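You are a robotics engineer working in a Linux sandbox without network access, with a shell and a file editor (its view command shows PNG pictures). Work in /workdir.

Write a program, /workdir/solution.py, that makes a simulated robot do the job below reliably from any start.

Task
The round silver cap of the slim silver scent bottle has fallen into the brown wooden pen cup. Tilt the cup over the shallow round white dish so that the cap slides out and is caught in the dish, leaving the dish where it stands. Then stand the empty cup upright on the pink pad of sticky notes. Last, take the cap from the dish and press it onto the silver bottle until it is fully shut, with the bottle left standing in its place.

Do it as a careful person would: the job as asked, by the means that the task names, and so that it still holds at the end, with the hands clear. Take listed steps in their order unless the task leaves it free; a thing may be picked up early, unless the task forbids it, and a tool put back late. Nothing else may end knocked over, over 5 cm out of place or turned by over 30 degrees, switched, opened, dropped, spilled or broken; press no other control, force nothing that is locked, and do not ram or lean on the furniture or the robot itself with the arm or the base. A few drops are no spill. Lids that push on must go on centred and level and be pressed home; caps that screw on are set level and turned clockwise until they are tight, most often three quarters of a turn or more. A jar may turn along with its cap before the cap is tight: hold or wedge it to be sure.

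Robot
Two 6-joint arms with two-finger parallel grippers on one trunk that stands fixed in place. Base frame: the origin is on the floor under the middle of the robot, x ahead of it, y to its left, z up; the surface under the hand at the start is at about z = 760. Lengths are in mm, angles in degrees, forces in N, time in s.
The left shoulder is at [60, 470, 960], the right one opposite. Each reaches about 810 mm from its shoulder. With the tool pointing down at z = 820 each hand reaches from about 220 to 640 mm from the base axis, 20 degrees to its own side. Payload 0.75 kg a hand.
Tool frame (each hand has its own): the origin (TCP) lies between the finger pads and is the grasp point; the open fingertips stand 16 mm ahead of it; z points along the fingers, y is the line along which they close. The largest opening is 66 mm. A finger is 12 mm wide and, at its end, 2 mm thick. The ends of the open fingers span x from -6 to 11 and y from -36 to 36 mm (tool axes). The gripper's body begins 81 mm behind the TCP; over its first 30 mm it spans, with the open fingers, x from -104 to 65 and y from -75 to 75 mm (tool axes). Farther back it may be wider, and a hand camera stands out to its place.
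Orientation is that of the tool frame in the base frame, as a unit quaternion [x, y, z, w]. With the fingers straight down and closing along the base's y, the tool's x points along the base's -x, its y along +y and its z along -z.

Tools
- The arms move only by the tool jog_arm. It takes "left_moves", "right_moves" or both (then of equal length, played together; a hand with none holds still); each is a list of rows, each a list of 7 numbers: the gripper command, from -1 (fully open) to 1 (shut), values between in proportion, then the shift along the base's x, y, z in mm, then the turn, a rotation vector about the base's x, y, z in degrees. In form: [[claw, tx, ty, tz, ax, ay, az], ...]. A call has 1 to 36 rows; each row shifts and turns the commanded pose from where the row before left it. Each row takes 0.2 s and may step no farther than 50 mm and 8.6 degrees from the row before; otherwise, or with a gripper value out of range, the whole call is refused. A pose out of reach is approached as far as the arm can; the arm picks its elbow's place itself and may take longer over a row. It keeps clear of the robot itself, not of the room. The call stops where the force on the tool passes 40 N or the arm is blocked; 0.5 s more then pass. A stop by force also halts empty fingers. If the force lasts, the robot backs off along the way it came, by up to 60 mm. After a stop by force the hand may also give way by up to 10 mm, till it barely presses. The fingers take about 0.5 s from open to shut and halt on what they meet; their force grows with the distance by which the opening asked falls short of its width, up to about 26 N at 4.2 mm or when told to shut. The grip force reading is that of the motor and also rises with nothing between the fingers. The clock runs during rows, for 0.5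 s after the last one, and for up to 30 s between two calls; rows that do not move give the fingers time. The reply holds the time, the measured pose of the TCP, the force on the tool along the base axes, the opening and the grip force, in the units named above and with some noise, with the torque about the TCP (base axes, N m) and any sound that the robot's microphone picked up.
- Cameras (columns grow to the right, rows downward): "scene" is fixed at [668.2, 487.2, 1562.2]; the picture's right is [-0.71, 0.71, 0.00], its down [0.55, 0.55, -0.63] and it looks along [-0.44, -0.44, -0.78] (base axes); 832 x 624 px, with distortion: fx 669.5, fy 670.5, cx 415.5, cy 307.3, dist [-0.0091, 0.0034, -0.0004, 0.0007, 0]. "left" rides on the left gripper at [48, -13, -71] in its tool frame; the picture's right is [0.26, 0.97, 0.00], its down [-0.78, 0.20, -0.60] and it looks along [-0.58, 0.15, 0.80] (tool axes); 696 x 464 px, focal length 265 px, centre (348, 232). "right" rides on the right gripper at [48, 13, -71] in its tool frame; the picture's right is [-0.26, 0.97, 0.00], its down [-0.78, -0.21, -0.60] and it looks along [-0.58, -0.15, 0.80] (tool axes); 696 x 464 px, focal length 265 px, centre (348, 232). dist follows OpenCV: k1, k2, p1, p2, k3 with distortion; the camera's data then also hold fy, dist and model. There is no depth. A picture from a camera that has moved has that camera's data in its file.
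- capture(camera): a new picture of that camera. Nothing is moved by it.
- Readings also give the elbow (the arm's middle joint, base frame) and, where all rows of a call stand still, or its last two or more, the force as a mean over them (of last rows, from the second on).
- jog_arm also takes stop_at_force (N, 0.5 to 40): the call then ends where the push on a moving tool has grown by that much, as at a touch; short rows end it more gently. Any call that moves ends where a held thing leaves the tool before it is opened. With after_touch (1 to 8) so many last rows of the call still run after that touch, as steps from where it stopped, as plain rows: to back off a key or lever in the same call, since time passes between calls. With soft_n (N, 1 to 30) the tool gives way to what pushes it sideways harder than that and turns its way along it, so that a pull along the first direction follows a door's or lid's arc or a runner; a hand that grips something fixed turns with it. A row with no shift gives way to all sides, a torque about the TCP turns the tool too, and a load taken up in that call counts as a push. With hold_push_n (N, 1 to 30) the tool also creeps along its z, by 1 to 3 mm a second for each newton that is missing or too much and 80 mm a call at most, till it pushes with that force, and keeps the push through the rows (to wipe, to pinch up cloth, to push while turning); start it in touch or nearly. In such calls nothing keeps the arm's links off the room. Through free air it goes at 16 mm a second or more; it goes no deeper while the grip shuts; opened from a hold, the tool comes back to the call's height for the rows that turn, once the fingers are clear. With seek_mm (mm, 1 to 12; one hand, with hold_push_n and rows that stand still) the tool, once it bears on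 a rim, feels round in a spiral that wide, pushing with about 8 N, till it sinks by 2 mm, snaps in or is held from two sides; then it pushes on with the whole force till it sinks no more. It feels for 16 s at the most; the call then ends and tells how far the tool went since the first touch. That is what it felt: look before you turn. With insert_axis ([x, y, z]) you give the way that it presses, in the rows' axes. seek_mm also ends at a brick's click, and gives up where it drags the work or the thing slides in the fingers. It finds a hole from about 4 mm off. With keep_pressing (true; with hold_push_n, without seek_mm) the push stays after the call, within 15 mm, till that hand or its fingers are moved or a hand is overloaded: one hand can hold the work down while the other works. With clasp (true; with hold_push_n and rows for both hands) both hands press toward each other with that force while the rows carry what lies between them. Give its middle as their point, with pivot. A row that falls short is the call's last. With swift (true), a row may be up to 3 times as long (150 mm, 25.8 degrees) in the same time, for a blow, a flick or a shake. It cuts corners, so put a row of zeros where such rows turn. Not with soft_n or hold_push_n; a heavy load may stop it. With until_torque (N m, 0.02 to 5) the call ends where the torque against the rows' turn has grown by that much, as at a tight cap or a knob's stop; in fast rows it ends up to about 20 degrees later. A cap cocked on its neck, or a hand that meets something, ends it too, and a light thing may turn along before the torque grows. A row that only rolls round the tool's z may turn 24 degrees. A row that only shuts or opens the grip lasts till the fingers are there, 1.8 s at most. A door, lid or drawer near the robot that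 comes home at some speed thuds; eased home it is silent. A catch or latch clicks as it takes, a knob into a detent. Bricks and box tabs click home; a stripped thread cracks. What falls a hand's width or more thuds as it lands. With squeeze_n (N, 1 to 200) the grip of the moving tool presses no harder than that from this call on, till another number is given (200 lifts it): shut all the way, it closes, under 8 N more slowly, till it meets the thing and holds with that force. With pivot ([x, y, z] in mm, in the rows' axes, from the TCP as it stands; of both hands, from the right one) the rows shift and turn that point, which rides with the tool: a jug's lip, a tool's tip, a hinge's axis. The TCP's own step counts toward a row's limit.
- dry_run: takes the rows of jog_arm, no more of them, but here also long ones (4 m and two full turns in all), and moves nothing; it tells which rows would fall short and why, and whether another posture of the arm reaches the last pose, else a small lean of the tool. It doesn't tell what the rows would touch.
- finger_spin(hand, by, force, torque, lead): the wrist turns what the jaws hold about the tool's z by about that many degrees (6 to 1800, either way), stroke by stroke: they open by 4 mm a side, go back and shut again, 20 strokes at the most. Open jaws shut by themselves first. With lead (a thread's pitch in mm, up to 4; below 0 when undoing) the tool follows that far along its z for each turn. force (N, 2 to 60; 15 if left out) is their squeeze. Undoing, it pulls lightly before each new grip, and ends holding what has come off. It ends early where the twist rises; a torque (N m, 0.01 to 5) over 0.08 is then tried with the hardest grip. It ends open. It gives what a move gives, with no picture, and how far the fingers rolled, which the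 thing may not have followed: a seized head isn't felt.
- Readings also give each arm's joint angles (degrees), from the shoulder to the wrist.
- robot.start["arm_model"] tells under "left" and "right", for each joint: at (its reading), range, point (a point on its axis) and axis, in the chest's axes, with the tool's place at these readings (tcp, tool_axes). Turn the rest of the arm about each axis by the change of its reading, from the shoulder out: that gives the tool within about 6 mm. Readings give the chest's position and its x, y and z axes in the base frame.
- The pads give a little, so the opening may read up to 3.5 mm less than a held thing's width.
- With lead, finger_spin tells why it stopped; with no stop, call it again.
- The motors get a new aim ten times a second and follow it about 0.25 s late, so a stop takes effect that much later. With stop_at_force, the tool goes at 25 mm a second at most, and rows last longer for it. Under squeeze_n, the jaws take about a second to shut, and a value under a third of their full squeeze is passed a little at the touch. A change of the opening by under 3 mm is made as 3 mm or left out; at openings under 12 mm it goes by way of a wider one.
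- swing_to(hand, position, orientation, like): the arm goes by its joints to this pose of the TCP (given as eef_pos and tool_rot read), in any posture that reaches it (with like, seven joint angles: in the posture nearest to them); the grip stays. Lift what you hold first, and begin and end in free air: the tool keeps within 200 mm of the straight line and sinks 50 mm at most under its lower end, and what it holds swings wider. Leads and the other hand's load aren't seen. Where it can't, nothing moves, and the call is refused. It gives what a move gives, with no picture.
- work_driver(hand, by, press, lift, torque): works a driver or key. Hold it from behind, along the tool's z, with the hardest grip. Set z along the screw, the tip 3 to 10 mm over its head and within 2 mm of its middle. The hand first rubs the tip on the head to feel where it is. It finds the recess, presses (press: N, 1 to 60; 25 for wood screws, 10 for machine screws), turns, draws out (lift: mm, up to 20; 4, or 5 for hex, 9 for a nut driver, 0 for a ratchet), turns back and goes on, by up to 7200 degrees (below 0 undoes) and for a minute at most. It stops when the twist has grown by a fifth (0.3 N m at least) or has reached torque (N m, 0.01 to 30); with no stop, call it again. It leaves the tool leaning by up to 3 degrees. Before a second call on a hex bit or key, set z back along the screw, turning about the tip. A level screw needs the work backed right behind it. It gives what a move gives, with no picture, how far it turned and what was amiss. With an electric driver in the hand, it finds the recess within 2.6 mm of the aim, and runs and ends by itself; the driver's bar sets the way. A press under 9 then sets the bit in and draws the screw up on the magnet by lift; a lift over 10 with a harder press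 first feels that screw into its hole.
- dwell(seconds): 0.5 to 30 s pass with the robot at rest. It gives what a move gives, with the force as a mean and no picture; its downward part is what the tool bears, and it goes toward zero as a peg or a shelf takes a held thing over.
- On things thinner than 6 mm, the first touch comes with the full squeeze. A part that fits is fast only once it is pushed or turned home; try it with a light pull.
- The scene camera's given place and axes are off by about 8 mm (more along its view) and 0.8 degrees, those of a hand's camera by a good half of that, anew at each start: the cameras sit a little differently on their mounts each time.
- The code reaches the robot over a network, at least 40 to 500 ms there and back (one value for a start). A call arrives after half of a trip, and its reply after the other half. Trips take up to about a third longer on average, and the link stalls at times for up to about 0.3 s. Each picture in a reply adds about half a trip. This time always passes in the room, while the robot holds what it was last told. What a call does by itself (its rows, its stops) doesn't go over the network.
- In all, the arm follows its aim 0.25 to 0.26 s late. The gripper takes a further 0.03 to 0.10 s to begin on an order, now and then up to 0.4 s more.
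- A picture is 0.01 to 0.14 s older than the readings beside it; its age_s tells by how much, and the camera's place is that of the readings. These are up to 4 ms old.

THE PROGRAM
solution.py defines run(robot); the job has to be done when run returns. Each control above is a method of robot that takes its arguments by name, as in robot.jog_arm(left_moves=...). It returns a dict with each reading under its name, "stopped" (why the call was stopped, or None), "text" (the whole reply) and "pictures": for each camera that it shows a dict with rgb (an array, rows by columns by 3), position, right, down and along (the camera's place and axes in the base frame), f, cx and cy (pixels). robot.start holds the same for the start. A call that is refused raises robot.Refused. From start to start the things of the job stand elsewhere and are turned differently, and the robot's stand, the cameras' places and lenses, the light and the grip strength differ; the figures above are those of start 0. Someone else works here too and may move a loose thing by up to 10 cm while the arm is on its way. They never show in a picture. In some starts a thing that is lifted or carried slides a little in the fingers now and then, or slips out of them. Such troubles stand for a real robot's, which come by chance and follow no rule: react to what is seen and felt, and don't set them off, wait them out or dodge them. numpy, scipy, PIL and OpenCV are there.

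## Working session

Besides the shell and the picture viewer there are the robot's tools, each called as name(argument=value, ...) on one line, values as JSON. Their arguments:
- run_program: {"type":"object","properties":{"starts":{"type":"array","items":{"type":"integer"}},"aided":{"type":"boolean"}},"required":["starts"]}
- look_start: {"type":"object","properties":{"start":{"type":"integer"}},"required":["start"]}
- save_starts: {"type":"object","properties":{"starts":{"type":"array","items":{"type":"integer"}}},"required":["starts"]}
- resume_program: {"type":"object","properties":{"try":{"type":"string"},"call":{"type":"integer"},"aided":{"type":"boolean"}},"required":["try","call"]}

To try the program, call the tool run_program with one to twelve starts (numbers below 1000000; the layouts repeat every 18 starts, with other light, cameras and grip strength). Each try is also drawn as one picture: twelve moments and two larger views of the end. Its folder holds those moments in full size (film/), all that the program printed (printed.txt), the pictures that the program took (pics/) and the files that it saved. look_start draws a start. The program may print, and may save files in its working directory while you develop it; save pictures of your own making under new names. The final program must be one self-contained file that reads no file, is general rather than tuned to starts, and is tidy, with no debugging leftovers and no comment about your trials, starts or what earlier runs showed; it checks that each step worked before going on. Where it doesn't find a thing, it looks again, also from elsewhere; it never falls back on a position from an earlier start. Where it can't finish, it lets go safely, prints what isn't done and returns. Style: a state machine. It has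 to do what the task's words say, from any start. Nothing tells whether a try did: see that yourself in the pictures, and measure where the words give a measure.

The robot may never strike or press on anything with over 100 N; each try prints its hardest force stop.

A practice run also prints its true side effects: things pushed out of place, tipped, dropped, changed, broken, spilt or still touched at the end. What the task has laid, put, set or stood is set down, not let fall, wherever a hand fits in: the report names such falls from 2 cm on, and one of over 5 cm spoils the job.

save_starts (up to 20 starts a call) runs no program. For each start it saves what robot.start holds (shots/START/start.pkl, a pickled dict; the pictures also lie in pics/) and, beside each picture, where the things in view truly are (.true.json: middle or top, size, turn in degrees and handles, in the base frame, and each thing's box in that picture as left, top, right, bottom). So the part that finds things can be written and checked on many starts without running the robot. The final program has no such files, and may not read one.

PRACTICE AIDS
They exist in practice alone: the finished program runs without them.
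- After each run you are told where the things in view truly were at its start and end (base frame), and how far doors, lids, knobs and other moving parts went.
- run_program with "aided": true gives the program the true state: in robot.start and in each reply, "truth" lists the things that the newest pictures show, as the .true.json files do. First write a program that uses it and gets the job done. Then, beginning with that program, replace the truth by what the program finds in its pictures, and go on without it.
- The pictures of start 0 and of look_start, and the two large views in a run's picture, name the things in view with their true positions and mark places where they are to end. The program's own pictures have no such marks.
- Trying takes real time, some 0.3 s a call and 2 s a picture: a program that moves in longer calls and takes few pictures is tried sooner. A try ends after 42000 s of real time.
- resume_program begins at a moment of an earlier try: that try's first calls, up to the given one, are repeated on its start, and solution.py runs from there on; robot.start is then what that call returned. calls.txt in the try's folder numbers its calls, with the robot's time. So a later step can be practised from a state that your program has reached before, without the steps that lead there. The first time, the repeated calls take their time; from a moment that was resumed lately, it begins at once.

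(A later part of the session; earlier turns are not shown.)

View /workdir/tmp/m.png

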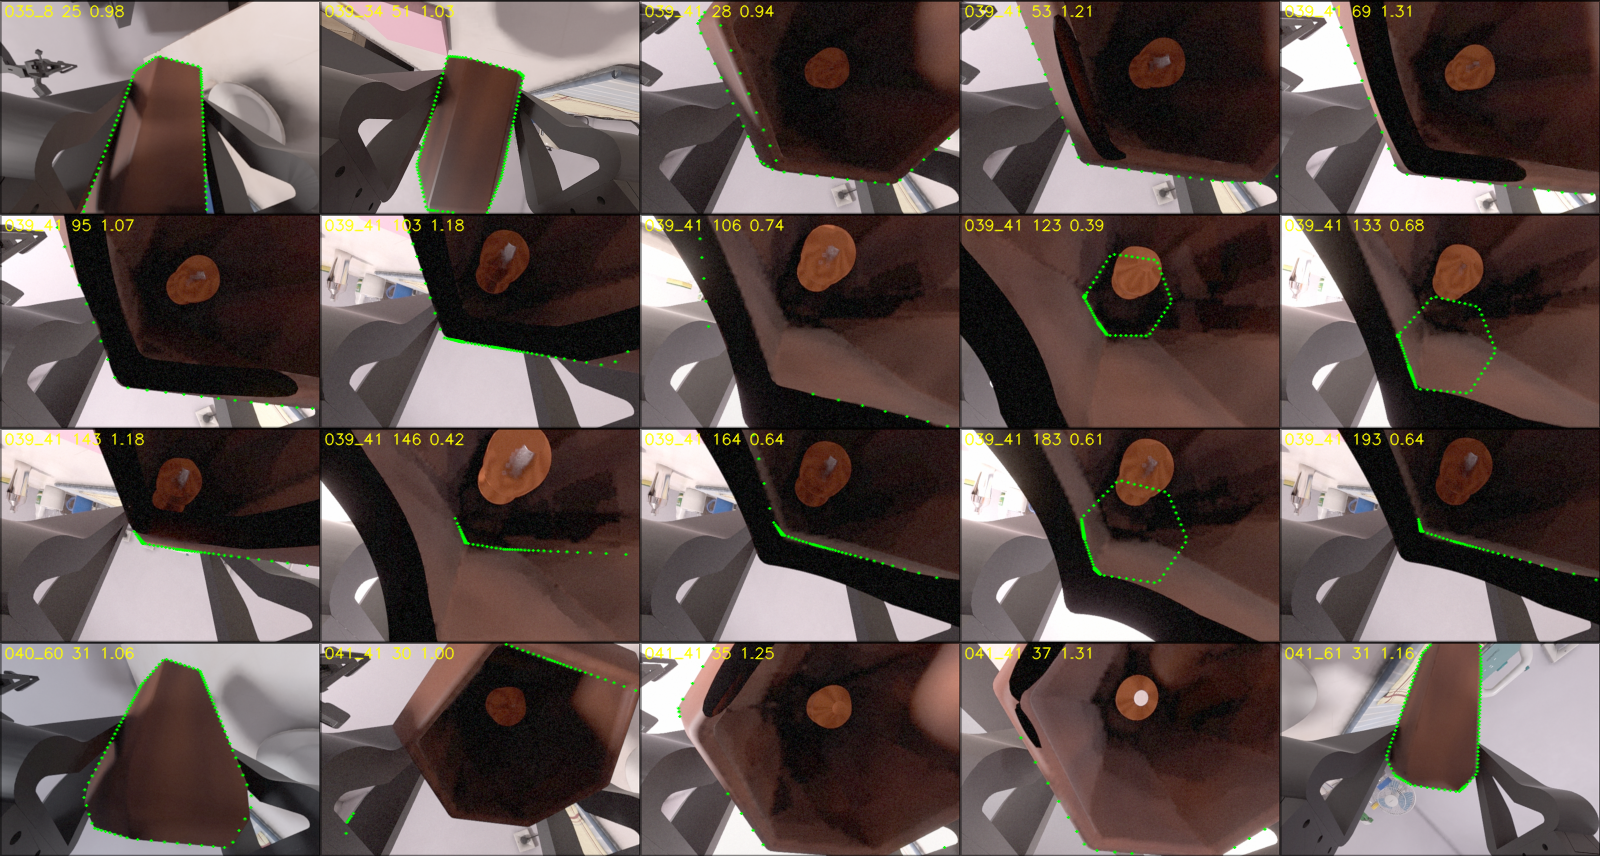

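```bash
cd /workdir; wc -l src/*; cat src/a_base.py src/b_shapes.py
```

```text
   105 src/a_base.py
   156 src/b_shapes.py
   203 src/c_vision.py
   289 src/d_arm.py
   104 src/e_room.py
   321 src/f_plans.py
   243 src/g_find.py
    89 src/h_table.py
    66 src/i_gauge.py
   582 src/j_job.py
  2158 total
"""Pour the scent bottle's cap from the pen cup into the dish, stand the cup on the
sticky notes, and press the cap onto the bottle.

Lengths are in mm and angles in degrees. A pose is a 4 x 4 matrix in the base frame.
A thing's own frame has its origin in the middle of its foot and z along its axis.
"""
import collections
import contextlib
import functools
import itertools
import math
import re

import cv2
import numpy as np
from scipy.spatial.transform import Rotation

TABLE = 760.0
UP = np.array([0.0, 0.0, 1.0])


# ---------------------------------------------------------------- rigid motions

def turn(vector):
    return cv2.Rodrigues(np.radians(np.asarray(vector, float)))[0]


def turn_vector(rotation):
    return Rotation.from_matrix(rotation).as_rotvec(degrees=True)


def about_x(angle):
    c, s = math.cos(math.radians(angle)), math.sin(math.radians(angle))
    return np.array([[1, 0, 0], [0, c, -s], [0, s, c]])


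def about_y(angle):
    c, s = math.cos(math.radians(angle)), math.sin(math.radians(angle))
    return np.array([[c, 0, s], [0, 1, 0], [-s, 0, c]])


def about_z(angle):
    c, s = math.cos(math.radians(angle)), math.sin(math.radians(angle))
    return np.array([[c, -s, 0], [s, c, 0], [0, 0, 1]])


def aim(heading, pitch, roll=0.0):
    """Axes whose z has this heading and points down by pitch."""
    return about_z(heading) @ about_y(90 + pitch) @ about_z(roll)


def pose(place=(0, 0, 0), axes=None):
    result = np.eye(4)
    result[:3, 3] = place
    if axes is not None:
        result[:3, :3] = axes
    return result


def inverse(frame):
    return pose(-frame[:3, 3] @ frame[:3, :3], frame[:3, :3].T)


def carry(frame, points):
    return np.asarray(points, float) @ frame[:3, :3].T + frame[:3, 3]


def shifted(frame, shift):
    return pose(frame[:3, 3] + shift, frame[:3, :3])


def turned(frame, rotation, pivot):
    return pose(pivot + rotation @ (frame[:3, 3] - pivot), rotation @ frame[:3, :3])


def difference(start, end):
    """The shift and the rotation vector that lead from one pose to another."""
    return end[:3, 3] - start[:3, 3], turn_vector(end[:3, :3] @ start[:3, :3].T)


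def size(vector):
    return float(np.linalg.norm(vector))


def unit(vector):
    return vector / max(size(vector), 1e-9)


def wrap(angle, period=360.0):
    return (angle + period / 2) % period - period / 2


def heading_of(vector):
    return math.degrees(math.atan2(vector[1], vector[0]))


def angle_between(a, b):
    return math.degrees(math.acos(np.clip(unit(a) @ unit(b), -1, 1)))


def align(a, b):
    """The smallest rotation that takes direction a to direction b."""
    return turn(unit(np.cross(a, b)) * angle_between(a, b))


# ---------------------------------------------------------------- shapes
# outline(eye) gives the edges seen from eye, in the thing's frame: points and tangents.

def line_points(start, end, count):
    along = (np.arange(count) + 0.5) / count
    return start + (end - start) * along[:, None], np.tile(unit(end - start), (count, 1))


def ring_points(radius, height, count, phase=0.0):
    a = phase + (np.arange(count) + 0.5) * 2 * np.pi / count
    return (np.c_[radius * np.cos(a), radius * np.sin(a), np.full(count, height)],
            np.c_[-np.sin(a), np.cos(a), np.zeros(count)])


def joined(parts):
    return tuple(np.vstack([np.zeros((0, 3)), *(part[k] for part in parts)]) for k in (0, 1))


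class Shape:
    """profile lists (radius, height) from the foot up; spacing is that of outline points."""

    def __init__(self, profile, spacing):
        self.profile = np.array(profile, float)
        self.spacing = spacing
        self.height = self.profile[-1, 1]
        self.radius = self.profile[:, 0].max()
        self.middle = UP * self.height / 2
        self.hull = np.vstack([ring_points(r, z, 12)[0] for r, z in self.profile])

    def count(self, length):
        return max(1, round(length / self.spacing))

    def wall(self, heights):
        """The radius to keep out of."""
        return np.interp(heights, self.profile[:, 1], self.profile[:, 0])

    def distance(self, points):
        """Roughly how far points lie outside the solid."""
        heights = points[..., 2]
        side = np.hypot(points[..., 0], points[..., 1]) - self.wall(heights)
        ends = np.maximum(-heights, heights - self.height)
        return np.where((side > 0) & (ends > 0), np.hypot(side, ends), np.maximum(side, ends))


class Prism(Shape):
    """A convex solid whose sides face along x and at equal steps from there."""

    def __init__(self, profile, spacing, sides, rim):
        super().__init__(profile, spacing)
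        self.sides, self.rim = sides, rim
        self.corners = np.array([ring_points(r, z, sides)[0] for r, z in self.profile])
        self.hull = self.corners.reshape(-1, 3)

    def outline(self, eye):
        here, after = self.corners, np.roll(self.corners, -1, axis=1)
        normals = np.cross(after[:-1] - here[:-1], here[1:] - here[:-1])
        facing = np.vstack([[eye[2] < 0] * self.sides, ((eye - here[:-1]) * normals).sum(2) > 0,
                            [eye[2] > self.height] * self.sides])
        edges = [(here[k, j], after[k, j]) for k, j in np.argwhere(facing[:-1] != facing[1:])]
        upright = facing[1:-1] != np.roll(facing[1:-1], 1, axis=1)
        edges += [(here[k, j], here[k + 1, j]) for k, j in np.argwhere(upright)]
        if eye[2] - self.height > 0.15 * size(eye):
            rim = ring_points(self.rim, self.height, self.sides)[0]
            edges += [(rim[j - 1], rim[j]) for j in range(self.sides) if facing[-2, j - 1]]
        return joined([line_points(a, b, self.count(size(b - a))) for a, b in edges])


class Lathe(Shape):
    """A round solid; creases are the places in the profile that show as rings."""

    def __init__(self, profile, spacing, creases, sparse_below=0.0):
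        super().__init__(profile, spacing)
        self.creases, self.sparse_below = creases, sparse_below

    def wall(self, heights):
        return self.radius

    def outline(self, eye):
        reach, facing = max(math.hypot(eye[0], eye[1]), 1e-6), math.atan2(eye[1], eye[0])
        parts = []
        for (r0, z0), (r1, z1) in zip(self.profile[:-1], self.profile[1:]):
            cosine = (r0 + (r1 - r0) / (z1 - z0) * (eye[2] - z0)) / reach
            if abs(cosine) < 1:
                thinning = 3 if z1 <= self.sparse_below else 1
                count = self.count(math.hypot(r1 - r0, z1 - z0) / thinning)
                for a in (facing - math.acos(cosine), facing + math.acos(cosine)):
                    out = np.array([math.cos(a), math.sin(a), 0])
                    parts.append(line_points(out * r0 + UP * z0, out * r1 + UP * z1, count))
        for radius, height in self.profile[self.creases]:
            thinning = 3 if height < self.sparse_below else 1
            parts.append(ring_points(radius, height, self.count(2 * np.pi * radius / thinning), facing))
        points, tangents = joined(parts)
        rays = eye - points
        rays /= np.linalg.norm(rays, axis=1)[:, None]
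        steps = points[:, None] + rays[:, None] * np.geomspace(0.6, self.height, 20)[None, :, None]
        wall = np.interp(steps[..., 2], self.profile[:, 1], self.profile[:, 0], left=0, right=0)
        seen = ~(np.hypot(steps[..., 0], steps[..., 1]) < wall - 0.1).any(1)
        return points[seen], tangents[seen]


class Bowl(Shape):
    """An open dish: its rim and, where the rim does not hide it, the edge of its floor."""

    def __init__(self, profile, spacing, floor):
        super().__init__(profile, spacing)
        self.floor = floor

    def surface(self, radii):
        return np.interp(radii, [self.floor[0] + 2, self.radius - 1], [8, self.height + 1])

    def distance(self, points):
        radii = np.hypot(points[..., 0], points[..., 1])
        above = points[..., 2] - self.surface(radii)
        side = radii - self.radius - 1
        return np.where(side > 0, np.hypot(side, np.maximum(above, 0)), above * np.interp(radii, [25, 35], [1, 0.8]))

    def outline(self, eye):
        points, tangents = ring_points(*self.floor, self.count(np.pi * self.floor[0]))
        crossing = points + (eye - points) * (self.height - self.floor[1]) / (eye[2] - self.floor[1])
        seen = (np.hypot(crossing[:, 0], crossing[:, 1]) < self.radius - 4) & (eye[2] > self.height)
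        return joined([ring_points(self.radius, self.height, self.count(2 * np.pi * self.radius)),
                       (points[seen], tangents[seen])])


class Fingers:
    """The edges of both fingers near their tips, in the tool's frame."""
    middle = np.array([3.0, 0.0, 16.0])

    def __init__(self, opening):
        half = opening / 2 - 0.1
        tip_front, tip_back = np.array([7.7, half, 16]), np.array([-2.0, half, 16])
        back, outer_tip = np.array([-16.6, half + 4, -25]), np.array([7.7, half + 2.3, 16])
        outer = np.array([14.1, half + 15.3, -15])
        edges = [(tip_front, tip_back, 0.1, 0.9, 8), (tip_back, back, 0.03, 1, 20), (outer_tip, outer, 0.04, 1, 20)]
        points, tangents = joined([line_points(a + (b - a) * s, a + (b - a) * e, n) for a, b, s, e, n in edges])
        wedge = np.array([tip_front, tip_back, outer_tip, tip_back + (back - tip_back) * 2.2,
                          outer_tip + (outer - outer_tip) * 2.2, [20, half + 3, -52]])
        mirror = np.array([1, -1, 1])
        self.edges = joined([(points, tangents), (points * mirror, tangents * mirror)])
        self.wedges = (wedge, wedge * mirror)

    def outline(self, eye):
        return self.edges


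CUP = Prism([(27.8, 0), (38.4, 92.6), (29.3, 105)], 3.5, sides=6, rim=28.2)
PAD = Prism([(53.7, 0), (53.7, 10)], 4.0, sides=4, rim=53.7)
DISH = Bowl([(31, 0), (54, 23)], 4.0, floor=(30, 4))
BOTTLE = Lathe([(14.6, 0), (12.6, 8), (12.7, 23), (13.4, 39), (15.6, 60), (17.6, 75.4), (15.75, 92.7), (6.7, 102.8),
                (6.3, 115.5), (4.0, 115.6), (4.0, 121.5)], 1.5, creases=[0, 5, 6, 7, 8, 10], sparse_below=76)
CAP = Lathe([(9.3, 0), (12.9, 5.9), (9.5, 13.7), (13.2, 21.9), (12.95, 31.3), (3.6, 39.2)], 1.5, creases=range(6))
NECK, SEAT = 116.8, 106.5
CAPPED = Lathe([*BOTTLE.profile[:8], (6.6, SEAT - 0.1), *(CAP.profile + [0, SEAT])], 1.5,
               creases=[0, 5, 6, 7, 9, 10, 11, 12, 13, 14], sparse_below=76)
```

```bash
cd /workdir; cat src/c_vision.py src/d_arm.py
```

```text
# ---------------------------------------------------------------- fitting shapes to pictures

class View:
    """A picture, the pose of its camera, and the pixels that nothing known hides."""

    def __init__(self, picture, camera=None):
        if camera is None:
            axes = np.c_[picture["right"], picture["down"], picture["along"]]
            camera = pose(picture["position"], Rotation.from_matrix(axes).as_matrix())
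        self.camera = camera
        self.focal = np.array([picture["f"], picture.get("fy", picture["f"])])
        self.centre = np.array([picture["cx"], picture["cy"]]) - 0.5
        self.distortion = picture.get("dist")
        self.fixed = self.distortion is not None
        self.image = cv2.GaussianBlur(np.asarray(picture["rgb"], np.float32), (0, 0), 0.8)
        self.free = np.zeros(self.image.shape[:2], np.uint8)
        self.free[3:-3, 3:-3] = 1
        dx, dy = (cv2.Sobel(self.image, cv2.CV_32F, *order) / 8 for order in ((1, 0), (0, 1)))
        self.tensor = np.dstack([(dx * dx - dy * dy).sum(2), 2 * (dx * dy).sum(2), (dx * dx + dy * dy).sum(2)])
        self.grain = 3 * float(np.percentile(self.tensor[..., 2], 35)) + 2.0
        self.fields = {}

    def white(self):
        """The colour of the table, which fills most of the strip in front of the robot."""
        strip = block((280, 520), (-250, 450), (TABLE, TABLE))
        pixels = self.pixels(strip[self.depths(strip) > 40])
        columns, rows = pixels[self.shows(pixels)].round().astype(int).T
        return np.median(self.image[rows, columns] if len(rows) > 20 else self.image.reshape(-1, 3), 0) + 2

    def glitter(self):
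        """Near 1 where the picture has fine detail, as on polished metal, and near 0 where it is smooth."""
        detail = np.log(self.image + 12)
        detail -= cv2.GaussianBlur(detail, (0, 0), 2.5)
        energy = sum(cv2.Sobel(detail, cv2.CV_32F, *order) ** 2 for order in ((1, 0), (0, 1))).sum(2)
        return cv2.GaussianBlur(energy / (energy + 20 * np.percentile(energy[self.free > 0], 25)), (0, 0), 1.0)

    @property
    def eye(self):
        return self.camera[:3, 3]

    def depths(self, points):
        return (points - self.eye) @ self.camera[:3, 2]

    def pixels(self, points):
        local = (np.asarray(points, float) - self.eye) @ self.camera[:3, :3]
        flat = local[..., :2] / np.maximum(local[..., 2:], 2.0)
        if self.distortion is not None:
            k1, k2, p1, p2, k3 = self.distortion
            x, y = np.clip(flat[..., 0], -2, 2), np.clip(flat[..., 1], -2, 2)
            r2 = x * x + y * y
            gain = 1 + r2 * (k1 + r2 * (k2 + r2 * k3))
            flat = np.stack([x * gain + 2 * p1 * x * y + p2 * (r2 + 2 * x * x),
                             y * gain + p1 * (r2 + 2 * y * y) + 2 * p2 * x * y], -1)
        return self.centre + self.focal * flat

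    def ray(self, pixel):
        return unit(self.camera[:3, :3] @ np.r_[(pixel - self.centre) / self.focal, 1])

    def at_height(self, pixel, height):
        ray = self.ray(pixel)
        return self.eye + ray * (height - self.eye[2]) / min(ray[2], -1e-3)

    def region(self, points):
        """The pixels within the convex hull of the points."""
        mask = np.zeros_like(self.free)
        corners = np.clip(self.pixels(points), -8000, 8000).round().astype(np.int32)
        return cv2.fillConvexPoly(mask, cv2.convexHull(corners), 1)

    def hide(self, points, margin=3):
        self.free[cv2.dilate(self.region(points), np.ones((2 * margin + 1,) * 2, np.uint8)) > 0] = 0
        self.fields = {}

    def shows(self, pixels):
        rows, columns = self.free.shape
        column, row = pixels[:, 0].round().clip(0, columns - 1), pixels[:, 1].round().clip(0, rows - 1)
        return self.free[row.astype(int), column.astype(int)] > 0

    def field(self, blur):
        """Edge directions as doubled angles, near unit length on clear edges of any contrast."""
        if blur not in self.fields:
            energy = cv2.GaussianBlur(self.tensor[..., 2], (0, 0), 2.0)
            field = self.tensor[..., :2] / (0.5 * (self.tensor[..., 2] + energy) + self.grain)[..., None]
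            field *= self.free[..., None]
            self.fields[blur] = cv2.GaussianBlur(field, (0, 0), blur) if blur else field
        return self.fields[blur]

    def outline(self, shape, frame):
        """The shape's edge points, their pixels, and their normals in the picture."""
        points, tangents = shape.outline(carry(inverse(frame), self.eye))
        points, tangents = carry(frame, points), tangents @ frame[:3, :3].T
        ahead = self.depths(points) > 15
        points, tangents = points[ahead], tangents[ahead]
        pixels = self.pixels(points)
        along = self.pixels(points + 0.2 * tangents) - pixels
        along /= np.linalg.norm(along, axis=1)[:, None] + 1e-9
        return points, pixels, np.c_[along[:, 1], -along[:, 0]]

    def nearest_edges(self, pixels, normals, reach):
        """How far along each normal the most likely edge lies, and a weight for it."""
        offsets = np.arange(-reach - 1, reach + 1.01, 0.5)
        lines = pixels[:, None] + normals[:, None] * offsets[None, :, None]
        sideways = np.c_[-normals[:, 1], normals[:, 0]][:, None]
        profile = sum(cv2.remap(self.image, (lines + k * sideways).astype(np.float32), None, cv2.INTER_CUBIC,
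                                borderMode=cv2.BORDER_REPLICATE) for k in (-1.3, 0, 1.3)) / 3
        slope = np.linalg.norm(profile[:, 2:] - profile[:, :-2], axis=2)
        before, here, after = slope[:, :-2], slope[:, 1:-1], slope[:, 2:]
        offsets = offsets[2:-2]
        merit = np.sqrt(here) * ((here > before) & (here >= after)) * np.exp(-1.1 * (offsets / reach) ** 2)
        best = np.arange(len(pixels)), merit.argmax(1)
        a, b, c = before[best], here[best], after[best]
        found = merit[best] > 0
        distance = offsets[best[1]] + found * 0.25 * (a - c) / np.minimum(a - 2 * b + c, -1e-6)
        return distance, found * b * b / (b * b + 4 * self.grain)

    def agreement(self, shape, frame, blur=0):
        """How well the picture's edges follow the outline (about 0 to 1), and the share in sight."""
        _, pixels, normals = self.outline(shape, frame)
        seen = self.shows(pixels)
        if seen.sum() < 12:
            return 0.0, 0.0
        sampled = cv2.remap(self.field(blur), pixels[seen][None].astype(np.float32), None, cv2.INTER_LINEAR)[0]
        return float((sampled * doubled(normals[seen])).sum(1).mean()), float(seen.mean())


def doubled(normals):
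    return np.c_[normals[:, 0] ** 2 - normals[:, 1] ** 2, 2 * normals[:, 0] * normals[:, 1]]


def sweep(view, shape, seeds, reach, keep, blur=1.5):
    """Slides each seed's outline over the picture by up to reach pixels; gives the best poses."""
    field = np.pad(view.field(blur), ((2 * reach,) * 2, (2 * reach,) * 2, (0, 0)))
    width = 2 * reach + 1
    peaks = []
    for seed in seeds:
        _, pixels, normals = view.outline(shape, seed)
        corners = pixels.round().astype(int) + reach
        inside = ((corners >= 0) & (corners + width <= field.shape[1::-1])).all(1)
        if inside.sum() < 12:
            continue
        stride = 1 + inside.sum() // 130
        corners, weights = corners[inside][::stride], doubled(normals[inside][::stride]).astype(np.float32)
        total = np.zeros((width, width), np.float32)
        for (x, y), weight in zip(corners, weights):
            total += cv2.transform(field[y:y + width, x:x + width], weight[None])
        total *= stride / len(pixels)
        middle = carry(seed, shape.middle)
        for _ in range(2):
            _, score, _, spot = cv2.minMaxLoc(total)
            ray = view.ray(view.pixels(middle) + np.array(spot) - reach)
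            peaks.append((score, shifted(seed, view.eye + ray * size(middle - view.eye) - middle)))
            cv2.circle(total, spot, 6, -1.0, -1)
    return [frame for _, frame in sorted(peaks, key=lambda peak: -peak[0])[:keep]]


class Prior:
    """Where a shape is expected, with the spreads of its place and of its lean. The place is that of
    the pivot, a point in the shape's frame, or else that of its middle."""

    def __init__(self, frame, place, tilt, pivot=None):
        self.frame, self.pivot = frame, pivot
        self.weights = np.diag(1 / np.r_[np.broadcast_to(place, 3), np.broadcast_to(tilt, 3)])

    def centre(self, shape, frame):
        return carry(frame, shape.middle if self.pivot is None else self.pivot)

    def misfit(self, shape, frame):
        """The weighted departure of a pose; a turn about the shape's own axis does not count."""
        lean = turn_vector(align(self.frame[:3, 2], frame[:3, 2]))
        return self.weights @ np.r_[self.centre(shape, frame) - self.centre(shape, self.frame), lean]


def refine(views, shape, frame, prior, reaches=(5, 4, 3, 2, 2, 1.5)):
    """Moves a pose until the shape's outline lies on the edges of all views."""
    for reach in reaches:
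        middle = prior.centre(shape, frame)
        rows, gaps, weights = [np.zeros((0, 6))], [[]], [[]]
        for view in views:
            points, pixels, normals = view.outline(shape, frame)
            seen = view.shows(pixels)
            if seen.sum() < 8:
                continue
            points, pixels, normals = points[seen], pixels[seen], normals[seen]
            gap, weight = view.nearest_edges(pixels, normals, reach)
            slope = np.stack([((view.pixels(points + step) - pixels) * normals).sum(1) * 10
                              for step in np.eye(3) / 10], 1)
            rows.append(np.c_[slope, np.radians(np.cross(points - middle, slope))])
            gaps.append(gap)
            weights.append(weight)
        rows, gaps, weights = np.vstack(rows), np.concatenate(gaps), np.concatenate(weights)
        spin = np.r_[0, 0, 0, frame[:3, 2]]
        springs = prior.weights @ (np.eye(6) - np.outer(spin, spin))
        pull = springs.T @ prior.misfit(shape, frame)
        stiffness = springs.T @ springs + np.outer(spin, spin) * (0.03 if isinstance(shape, Prism) else 100)
        step = np.zeros(6)
        for scale in (1.0, 0.5, 0.3, 0.25):
            trust = weights / (1 + ((gaps - rows @ step) / (scale * reach)) ** 2) / (0.5 * reach) ** 2
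            step = np.linalg.solve(rows.T @ (rows * trust[:, None]) + stiffness, rows.T @ (trust * gaps) - pull)
        frame = shifted(turned(frame, turn(step[3:]), middle), step[:3])
    return frame


# ---------------------------------------------------------------- the arms

class Setback(Exception):
    """A step did not go as planned."""


def block(xs, ys, zs, spacing=20.0):
    lines = [np.linspace(a, b, 1 + math.ceil(abs(b - a) / spacing)) for a, b in (xs, ys, zs)]
    return np.array(list(itertools.product(*lines)))


def straight(start, end, pace=15.0):
    """Poses along a straight move, without the first; pace is the mm from one to the next."""
    shift, spin = difference(start, end)
    count = max(1, math.ceil(max(size(shift), 4 * size(spin)) / pace))
    return [pose(start[:3, 3] + shift * k / count, turn(spin * k / count) @ start[:3, :3])
            for k in range(1, count + 1)]


def blend(start, end, pace=2.5):
    """Postures along an even move of all joints, without the first."""
    count = max(1, math.ceil(np.abs((end - start) * [1, 1, 1, 0.4, 0.6, 0.4]).max() / pace))
    return [start + (end - start) * k / count for k in range(1, count + 1)]


class Chain:
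    """An arm's geometry. A posture is: waist, shoulder, elbow, forearm roll, wrist, tool roll.
    The elbow stays well bent, because near full stretch its friction reads as a large force."""
    UPPER, FOREARM, HAND, CROOK = 305.94, 300.0, 200.0, 11.31
    LOW = np.array([-170, -99, 44, -168, -100, -168])
    HIGH = np.array([170, 65, 170, 168, 120, 168])

    def __init__(self, name):
        self.name, self.sign = name, -1 if name == "left" else 1
        self.shoulder = np.array([60.0, -470.0 * self.sign, 960.0])
        self.blocks = [block((-31, 31), (-68, 68), (-105, -72)), block((-104, -50), (-23, 23), (-125, -88), 12),
                       block((42, 65), (4 * self.sign, 26 * self.sign), (-90, -68)),
                       block((-25, 25), (-35, 35), (-225, -125), 25)]
        self.body = np.vstack(self.blocks)

    def links(self, posture):
        """The elbow, the wrist and the tool's pose."""
        waist = about_z(self.sign * posture[0])
        forearm = waist @ about_y(posture[1] + posture[2])
        elbow = self.shoulder + waist @ about_y(posture[1] + self.CROOK)[:, 2] * self.UPPER
        wrist = elbow + forearm[:, 2] * self.FOREARM
        axes = forearm @ about_z(self.sign * posture[3]) @ about_y(posture[4]) @ about_z(self.sign * posture[5])
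        return elbow, wrist, pose(wrist + axes[:, 2] * self.HAND, axes)

    def forward(self, posture):
        return self.links(posture)[2]

    def postures(self, frame, spare=0.0):
        """The postures that reach a pose with at least spare degrees left to every limit."""
        reach = frame[:3, 3] - frame[:3, 2] * self.HAND - self.shoulder
        cosine = (reach @ reach - self.UPPER ** 2 - self.FOREARM ** 2) / (2 * self.UPPER * self.FOREARM)
        if abs(cosine) > 1:
            return []
        bend = math.acos(cosine)
        upper = math.degrees(math.atan2(math.hypot(reach[0], reach[1]), reach[2])
                             - math.atan2(self.FOREARM * math.sin(bend), self.UPPER + self.FOREARM * cosine))
        waist, bend = heading_of(reach), math.degrees(bend)
        hand = (about_z(waist) @ about_y(upper + bend)).T @ frame[:3, :3]
        wrist = math.degrees(math.acos(min(1.0, max(-1.0, hand[2, 2]))))
        roll, spin = heading_of(hand[:, 2]), heading_of((-hand[2, 0], hand[2, 1]))
        found = [np.array([self.sign * waist, upper - self.CROOK, bend + self.CROOK, self.sign * wrap(roll + flip),
                           wrist * side, self.sign * wrap(spin + flip)]) for flip, side in ((0, 1), (180, -1))]
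        return [posture for posture in found if self.leeway(posture) >= spare]

    def leeway(self, posture):
        return min((posture - self.LOW).min(), (self.HIGH - posture).min())

    def posture(self, frame, near, spare=0.0):
        return min(self.postures(frame, spare), key=lambda found: np.abs(found - near).sum(), default=None)

    def trace(self, frames, start, spare=0.0):
        """The postures along a run of poses, or None where the arm cannot follow it smoothly."""
        path = [start]
        for frame in frames:
            posture = self.posture(frame, path[-1], spare)
            if posture is None or np.abs(posture - path[-1]).max() > 50:
                return None
            path.append(posture)
        return path[1:]

    def balls(self, posture):
        """Balls that cover the forearm and the hand, with some room to spare."""
        elbow, wrist, tool = self.links(posture)
        hand = [((0, 0, -10), 50), ((0, 40, -80), 70), ((0, -40, -80), 70), ((-70, 0, -105), 60),
                ((50, 13 * self.sign, -80), 50), ((0, 0, -150), 70)]
        forearm = [(place, 70) for place in np.linspace(wrist, elbow, 5)]
        return [(carry(tool, place), radius) for place, radius in hand] + forearm

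    def radial(self, point):
        return heading_of(point - self.shoulder)


class Arm(Chain):
    """Moves an arm. Friction leaves each joint a dead band, so the commands lead the motion."""
    DEAD_BAND = np.array([0.2, 2.2, 0.6, 0.2, 0.4, 0.2])
    STRAIGHT_WRIST = 8.0

    def __init__(self, rig, name):
        super().__init__(name)
        self.rig, self.claw, self.lead = rig, -1.0, np.zeros(6)
        self.mount, self.load = np.eye(4), None

    def reading(self, name):
        return self.rig.readings[f"{self.name}_{name}"]

    @property
    def tool(self):
        return pose(self.reading("eef_pos"), Rotation.from_quat(self.reading("tool_rot")).as_matrix())

    @property
    def held(self):
        return self.tool @ self.load.frame

    @property
    def opening(self):
        return self.reading("gripper_width")

    @property
    def joints(self):
        coarse = np.delete(np.array(self.reading("joint angles"), float), 2)
        fine = self.posture(self.tool, coarse, -30)
        return coarse if fine is None or np.abs(fine - coarse).max() > 4 else fine

    def parts(self):
        """Sets of points whose hulls cover the arm and what it holds."""
        elbow, wrist, tool = self.links(self.joints)
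        cube = block(*[(-40, 40)] * 3, 80)
        limbs = [np.vstack([cube + a, cube + b]) for a, b in ((self.shoulder, elbow), (elbow, wrist))]
        hand = [*self.blocks, *Fingers(self.opening).wedges, *([self.load.points] if self.load else [])]
        return limbs + [carry(tool, points) for points in hand]

    def send(self, rows, **options):
        rows = [[float(value) for value in (self.claw, *row)] for row in rows]
        return self.rig.call("jog_arm", **{self.name + "_moves": rows}, **options)

    def drive(self, path, **options):
        """Runs through postures that lie close together. Gives the reason if it was stopped."""
        here = self.joints
        frames = [self.forward(here + self.lead)]
        for before, after in zip([here, *path], path):
            self.lead = np.clip(self.lead + 8 * (after - before), -self.DEAD_BAND / 2, self.DEAD_BAND / 2)
            frames += straight(frames[-1], self.forward(after + self.lead), 30)
        rows = [np.concatenate(difference(a, b)) for a, b in zip(frames, frames[1:])]
        for first in range(0, len(rows), 36):
            stopped = self.send(rows[first:first + 36], **options)
            if stopped:
                return stopped
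        return None

    def swing(self, posture):
        frame, lead = self.forward(posture), np.sign(posture - self.joints) * self.DEAD_BAND / 2
        stopped = self.rig.call("swing_to", hand=self.name, position=frame[:3, 3].tolist(),
                                orientation=Rotation.from_matrix(frame[:3, :3]).as_quat().tolist(),
                                like=np.insert(posture, 2, 0).tolist())
        self.lead = lead
        return stopped

    def run(self, path):
        """Follows a path of postures, and swings by the joints where the wrist is nearly straight."""
        bent = [self.is_bent(before, after) for before, after in zip([self.joints, *path], path)]
        first = 0
        while first < len(path):
            end = next((k for k in range(first, len(path)) if bent[k] != bent[first]), len(path))
            if bent[first]:
                stopped = self.drive(path[first:end])
            else:
                end, stopped = self.swing_along(path, first, min(end, first + 10))
            if stopped:
                raise Setback(f"the {self.name} arm was stopped ({stopped})")
            if size(self.tool[:3, 3] - self.forward(path[end - 1])[:3, 3]) > 45:
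                raise Setback(f"the {self.name} arm fell short of its aim")
            first = end

    def swing_along(self, path, first, end):
        """Swings to the posture before end, or to one near it if that is refused."""
        for other in (end, end + 2, end + 4, end - 2, end + 7):
            if first < other <= len(path):
                with contextlib.suppress(Setback):
                    return other, self.swing(path[other - 1])
        return end, self.drive(path[first:end])

    def is_bent(self, before, after):
        return before[4] * after[4] > 0 and min(abs(before[4]), abs(after[4])) > self.STRAIGHT_WRIST

    def line(self, frame, pace=15.0):
        path = self.trace(straight(self.tool, frame, pace), self.joints, -4)
        if path is None:
            raise Setback(f"the {self.name} arm cannot make a straight move")
        return path

    def move(self, frame, pace=15.0, within=None):
        """Goes straight to a pose; with within, it then corrects until it is that near."""
        stopped = self.drive(self.line(frame, pace))
        if stopped:
            raise Setback(f"the {self.name} arm was stopped ({stopped})")
        if within:
            self.settle(frame, within)

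    def lower(self, frame):
        """Goes slowly towards a pose, and stops at a touch. An early stop may be friction, so it tries once more."""
        for force in (13, 20):
            if not self.drive(self.line(frame, 3), stop_at_force=force) or self.tool[2, 3] < frame[2, 3] + 5:
                return

    def settle(self, frame, within):
        for _ in range(8):
            shift, spin = difference(self.tool, frame)
            if size(shift) < within and size(spin) < 1.2 + within / 2:
                return
            self.nudge(0.85 * shift, 0.85 * spin)

    def nudge(self, shift, spin, reluctance=None, **options):
        """A small step that puts place before turn, and spares the sticky shoulder if it can."""
        here, lead = self.joints, self.lead
        start, weights = self.forward(here), np.array([1, 1, 1, 0.7, 0.7, 0.7])
        slopes = np.array([np.concatenate(difference(start, self.forward(here + step))) * 100 * weights
                           for step in np.eye(6) / 100]).T
        for damping in (reluctance or 0.05, 1e4):
            step = np.linalg.solve(slopes.T @ slopes + np.diag([0.05, damping, 0.05, 0.05, 0.05, 0.05]),
                                   slopes.T @ (np.r_[shift, spin] * weights))
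            if abs(step[1]) > 0.3:
                break
        if self.drive([here + step], **options):
            raise Setback(f"the {self.name} arm was stopped in a small step")
        lost = step + self.lead - lead - (self.joints - here)
        self.lead = np.clip(lead + lost, -self.DEAD_BAND / 2, self.DEAD_BAND / 2)

    def creep(self, shift):
        """A small shift of the command as it stands, with no lead."""
        if self.send([np.r_[shift, 0, 0, 0]]):
            raise Setback(f"the {self.name} arm was stopped in a small step")

    def grip(self, opening, **options):
        self.claw = 1 - opening / 33
        self.send([np.zeros(6)] * 3, **options)

    def look(self):
        view = View(self.rig.picture(self.name))
        tool = self.tool
        view.camera = tool @ self.mount @ inverse(tool) @ view.camera
        for wedge in Fingers(self.opening).wedges:
            view.hide(carry(tool, wedge))
        return view

    def calibrate(self):
        """Finds how the camera sits on its mount from where it shows the fingers."""
        view, tool, fingers = View(self.rig.picture(self.name)), self.tool, Fingers(self.opening)
        seeds = [shifted(tool, depth * unit(tool[:3, 3] - view.eye)) for depth in range(-9, 10, 3)]
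        fits = [refine([view], fingers, seed, Prior(tool, 5, 0.5)) for seed in sweep(view, fingers, seeds, 35, 3)]
        best = max(fits, key=lambda fit: view.agreement(fingers, fit)[0])
        self.mount = inverse(best) @ tool
        note("mount", view.agreement(fingers, best)[0], self.mount[:3, 3])


class Rig:
    """The robot and its latest readings."""

    def __init__(self, robot):
        self.robot, self.readings, self.sounds = robot, robot.start, []
        self.arms = [Arm(self, "left"), Arm(self, "right")]

    def other(self, arm):
        return self.arms[arm is self.arms[0]]

    def ask(self, control, **arguments):
        try:
            reply = getattr(self.robot, control)(**arguments)
        except self.robot.Refused as refusal:
            raise Setback(f"{control} was refused ({refusal})") from refusal
        self.sounds += re.findall(r"heard: *(.*)", reply["text"])
        return reply

    def call(self, control, **arguments):
        """Moves the robot. Gives the reason if it was stopped."""
        self.readings = self.ask(control, **arguments)
        return self.readings["stopped"]

    def heard(self, sound):
        return any(sound in each for each in self.sounds)

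    def picture(self, camera):
        return self.ask("capture", camera=camera)["pictures"][camera]
```

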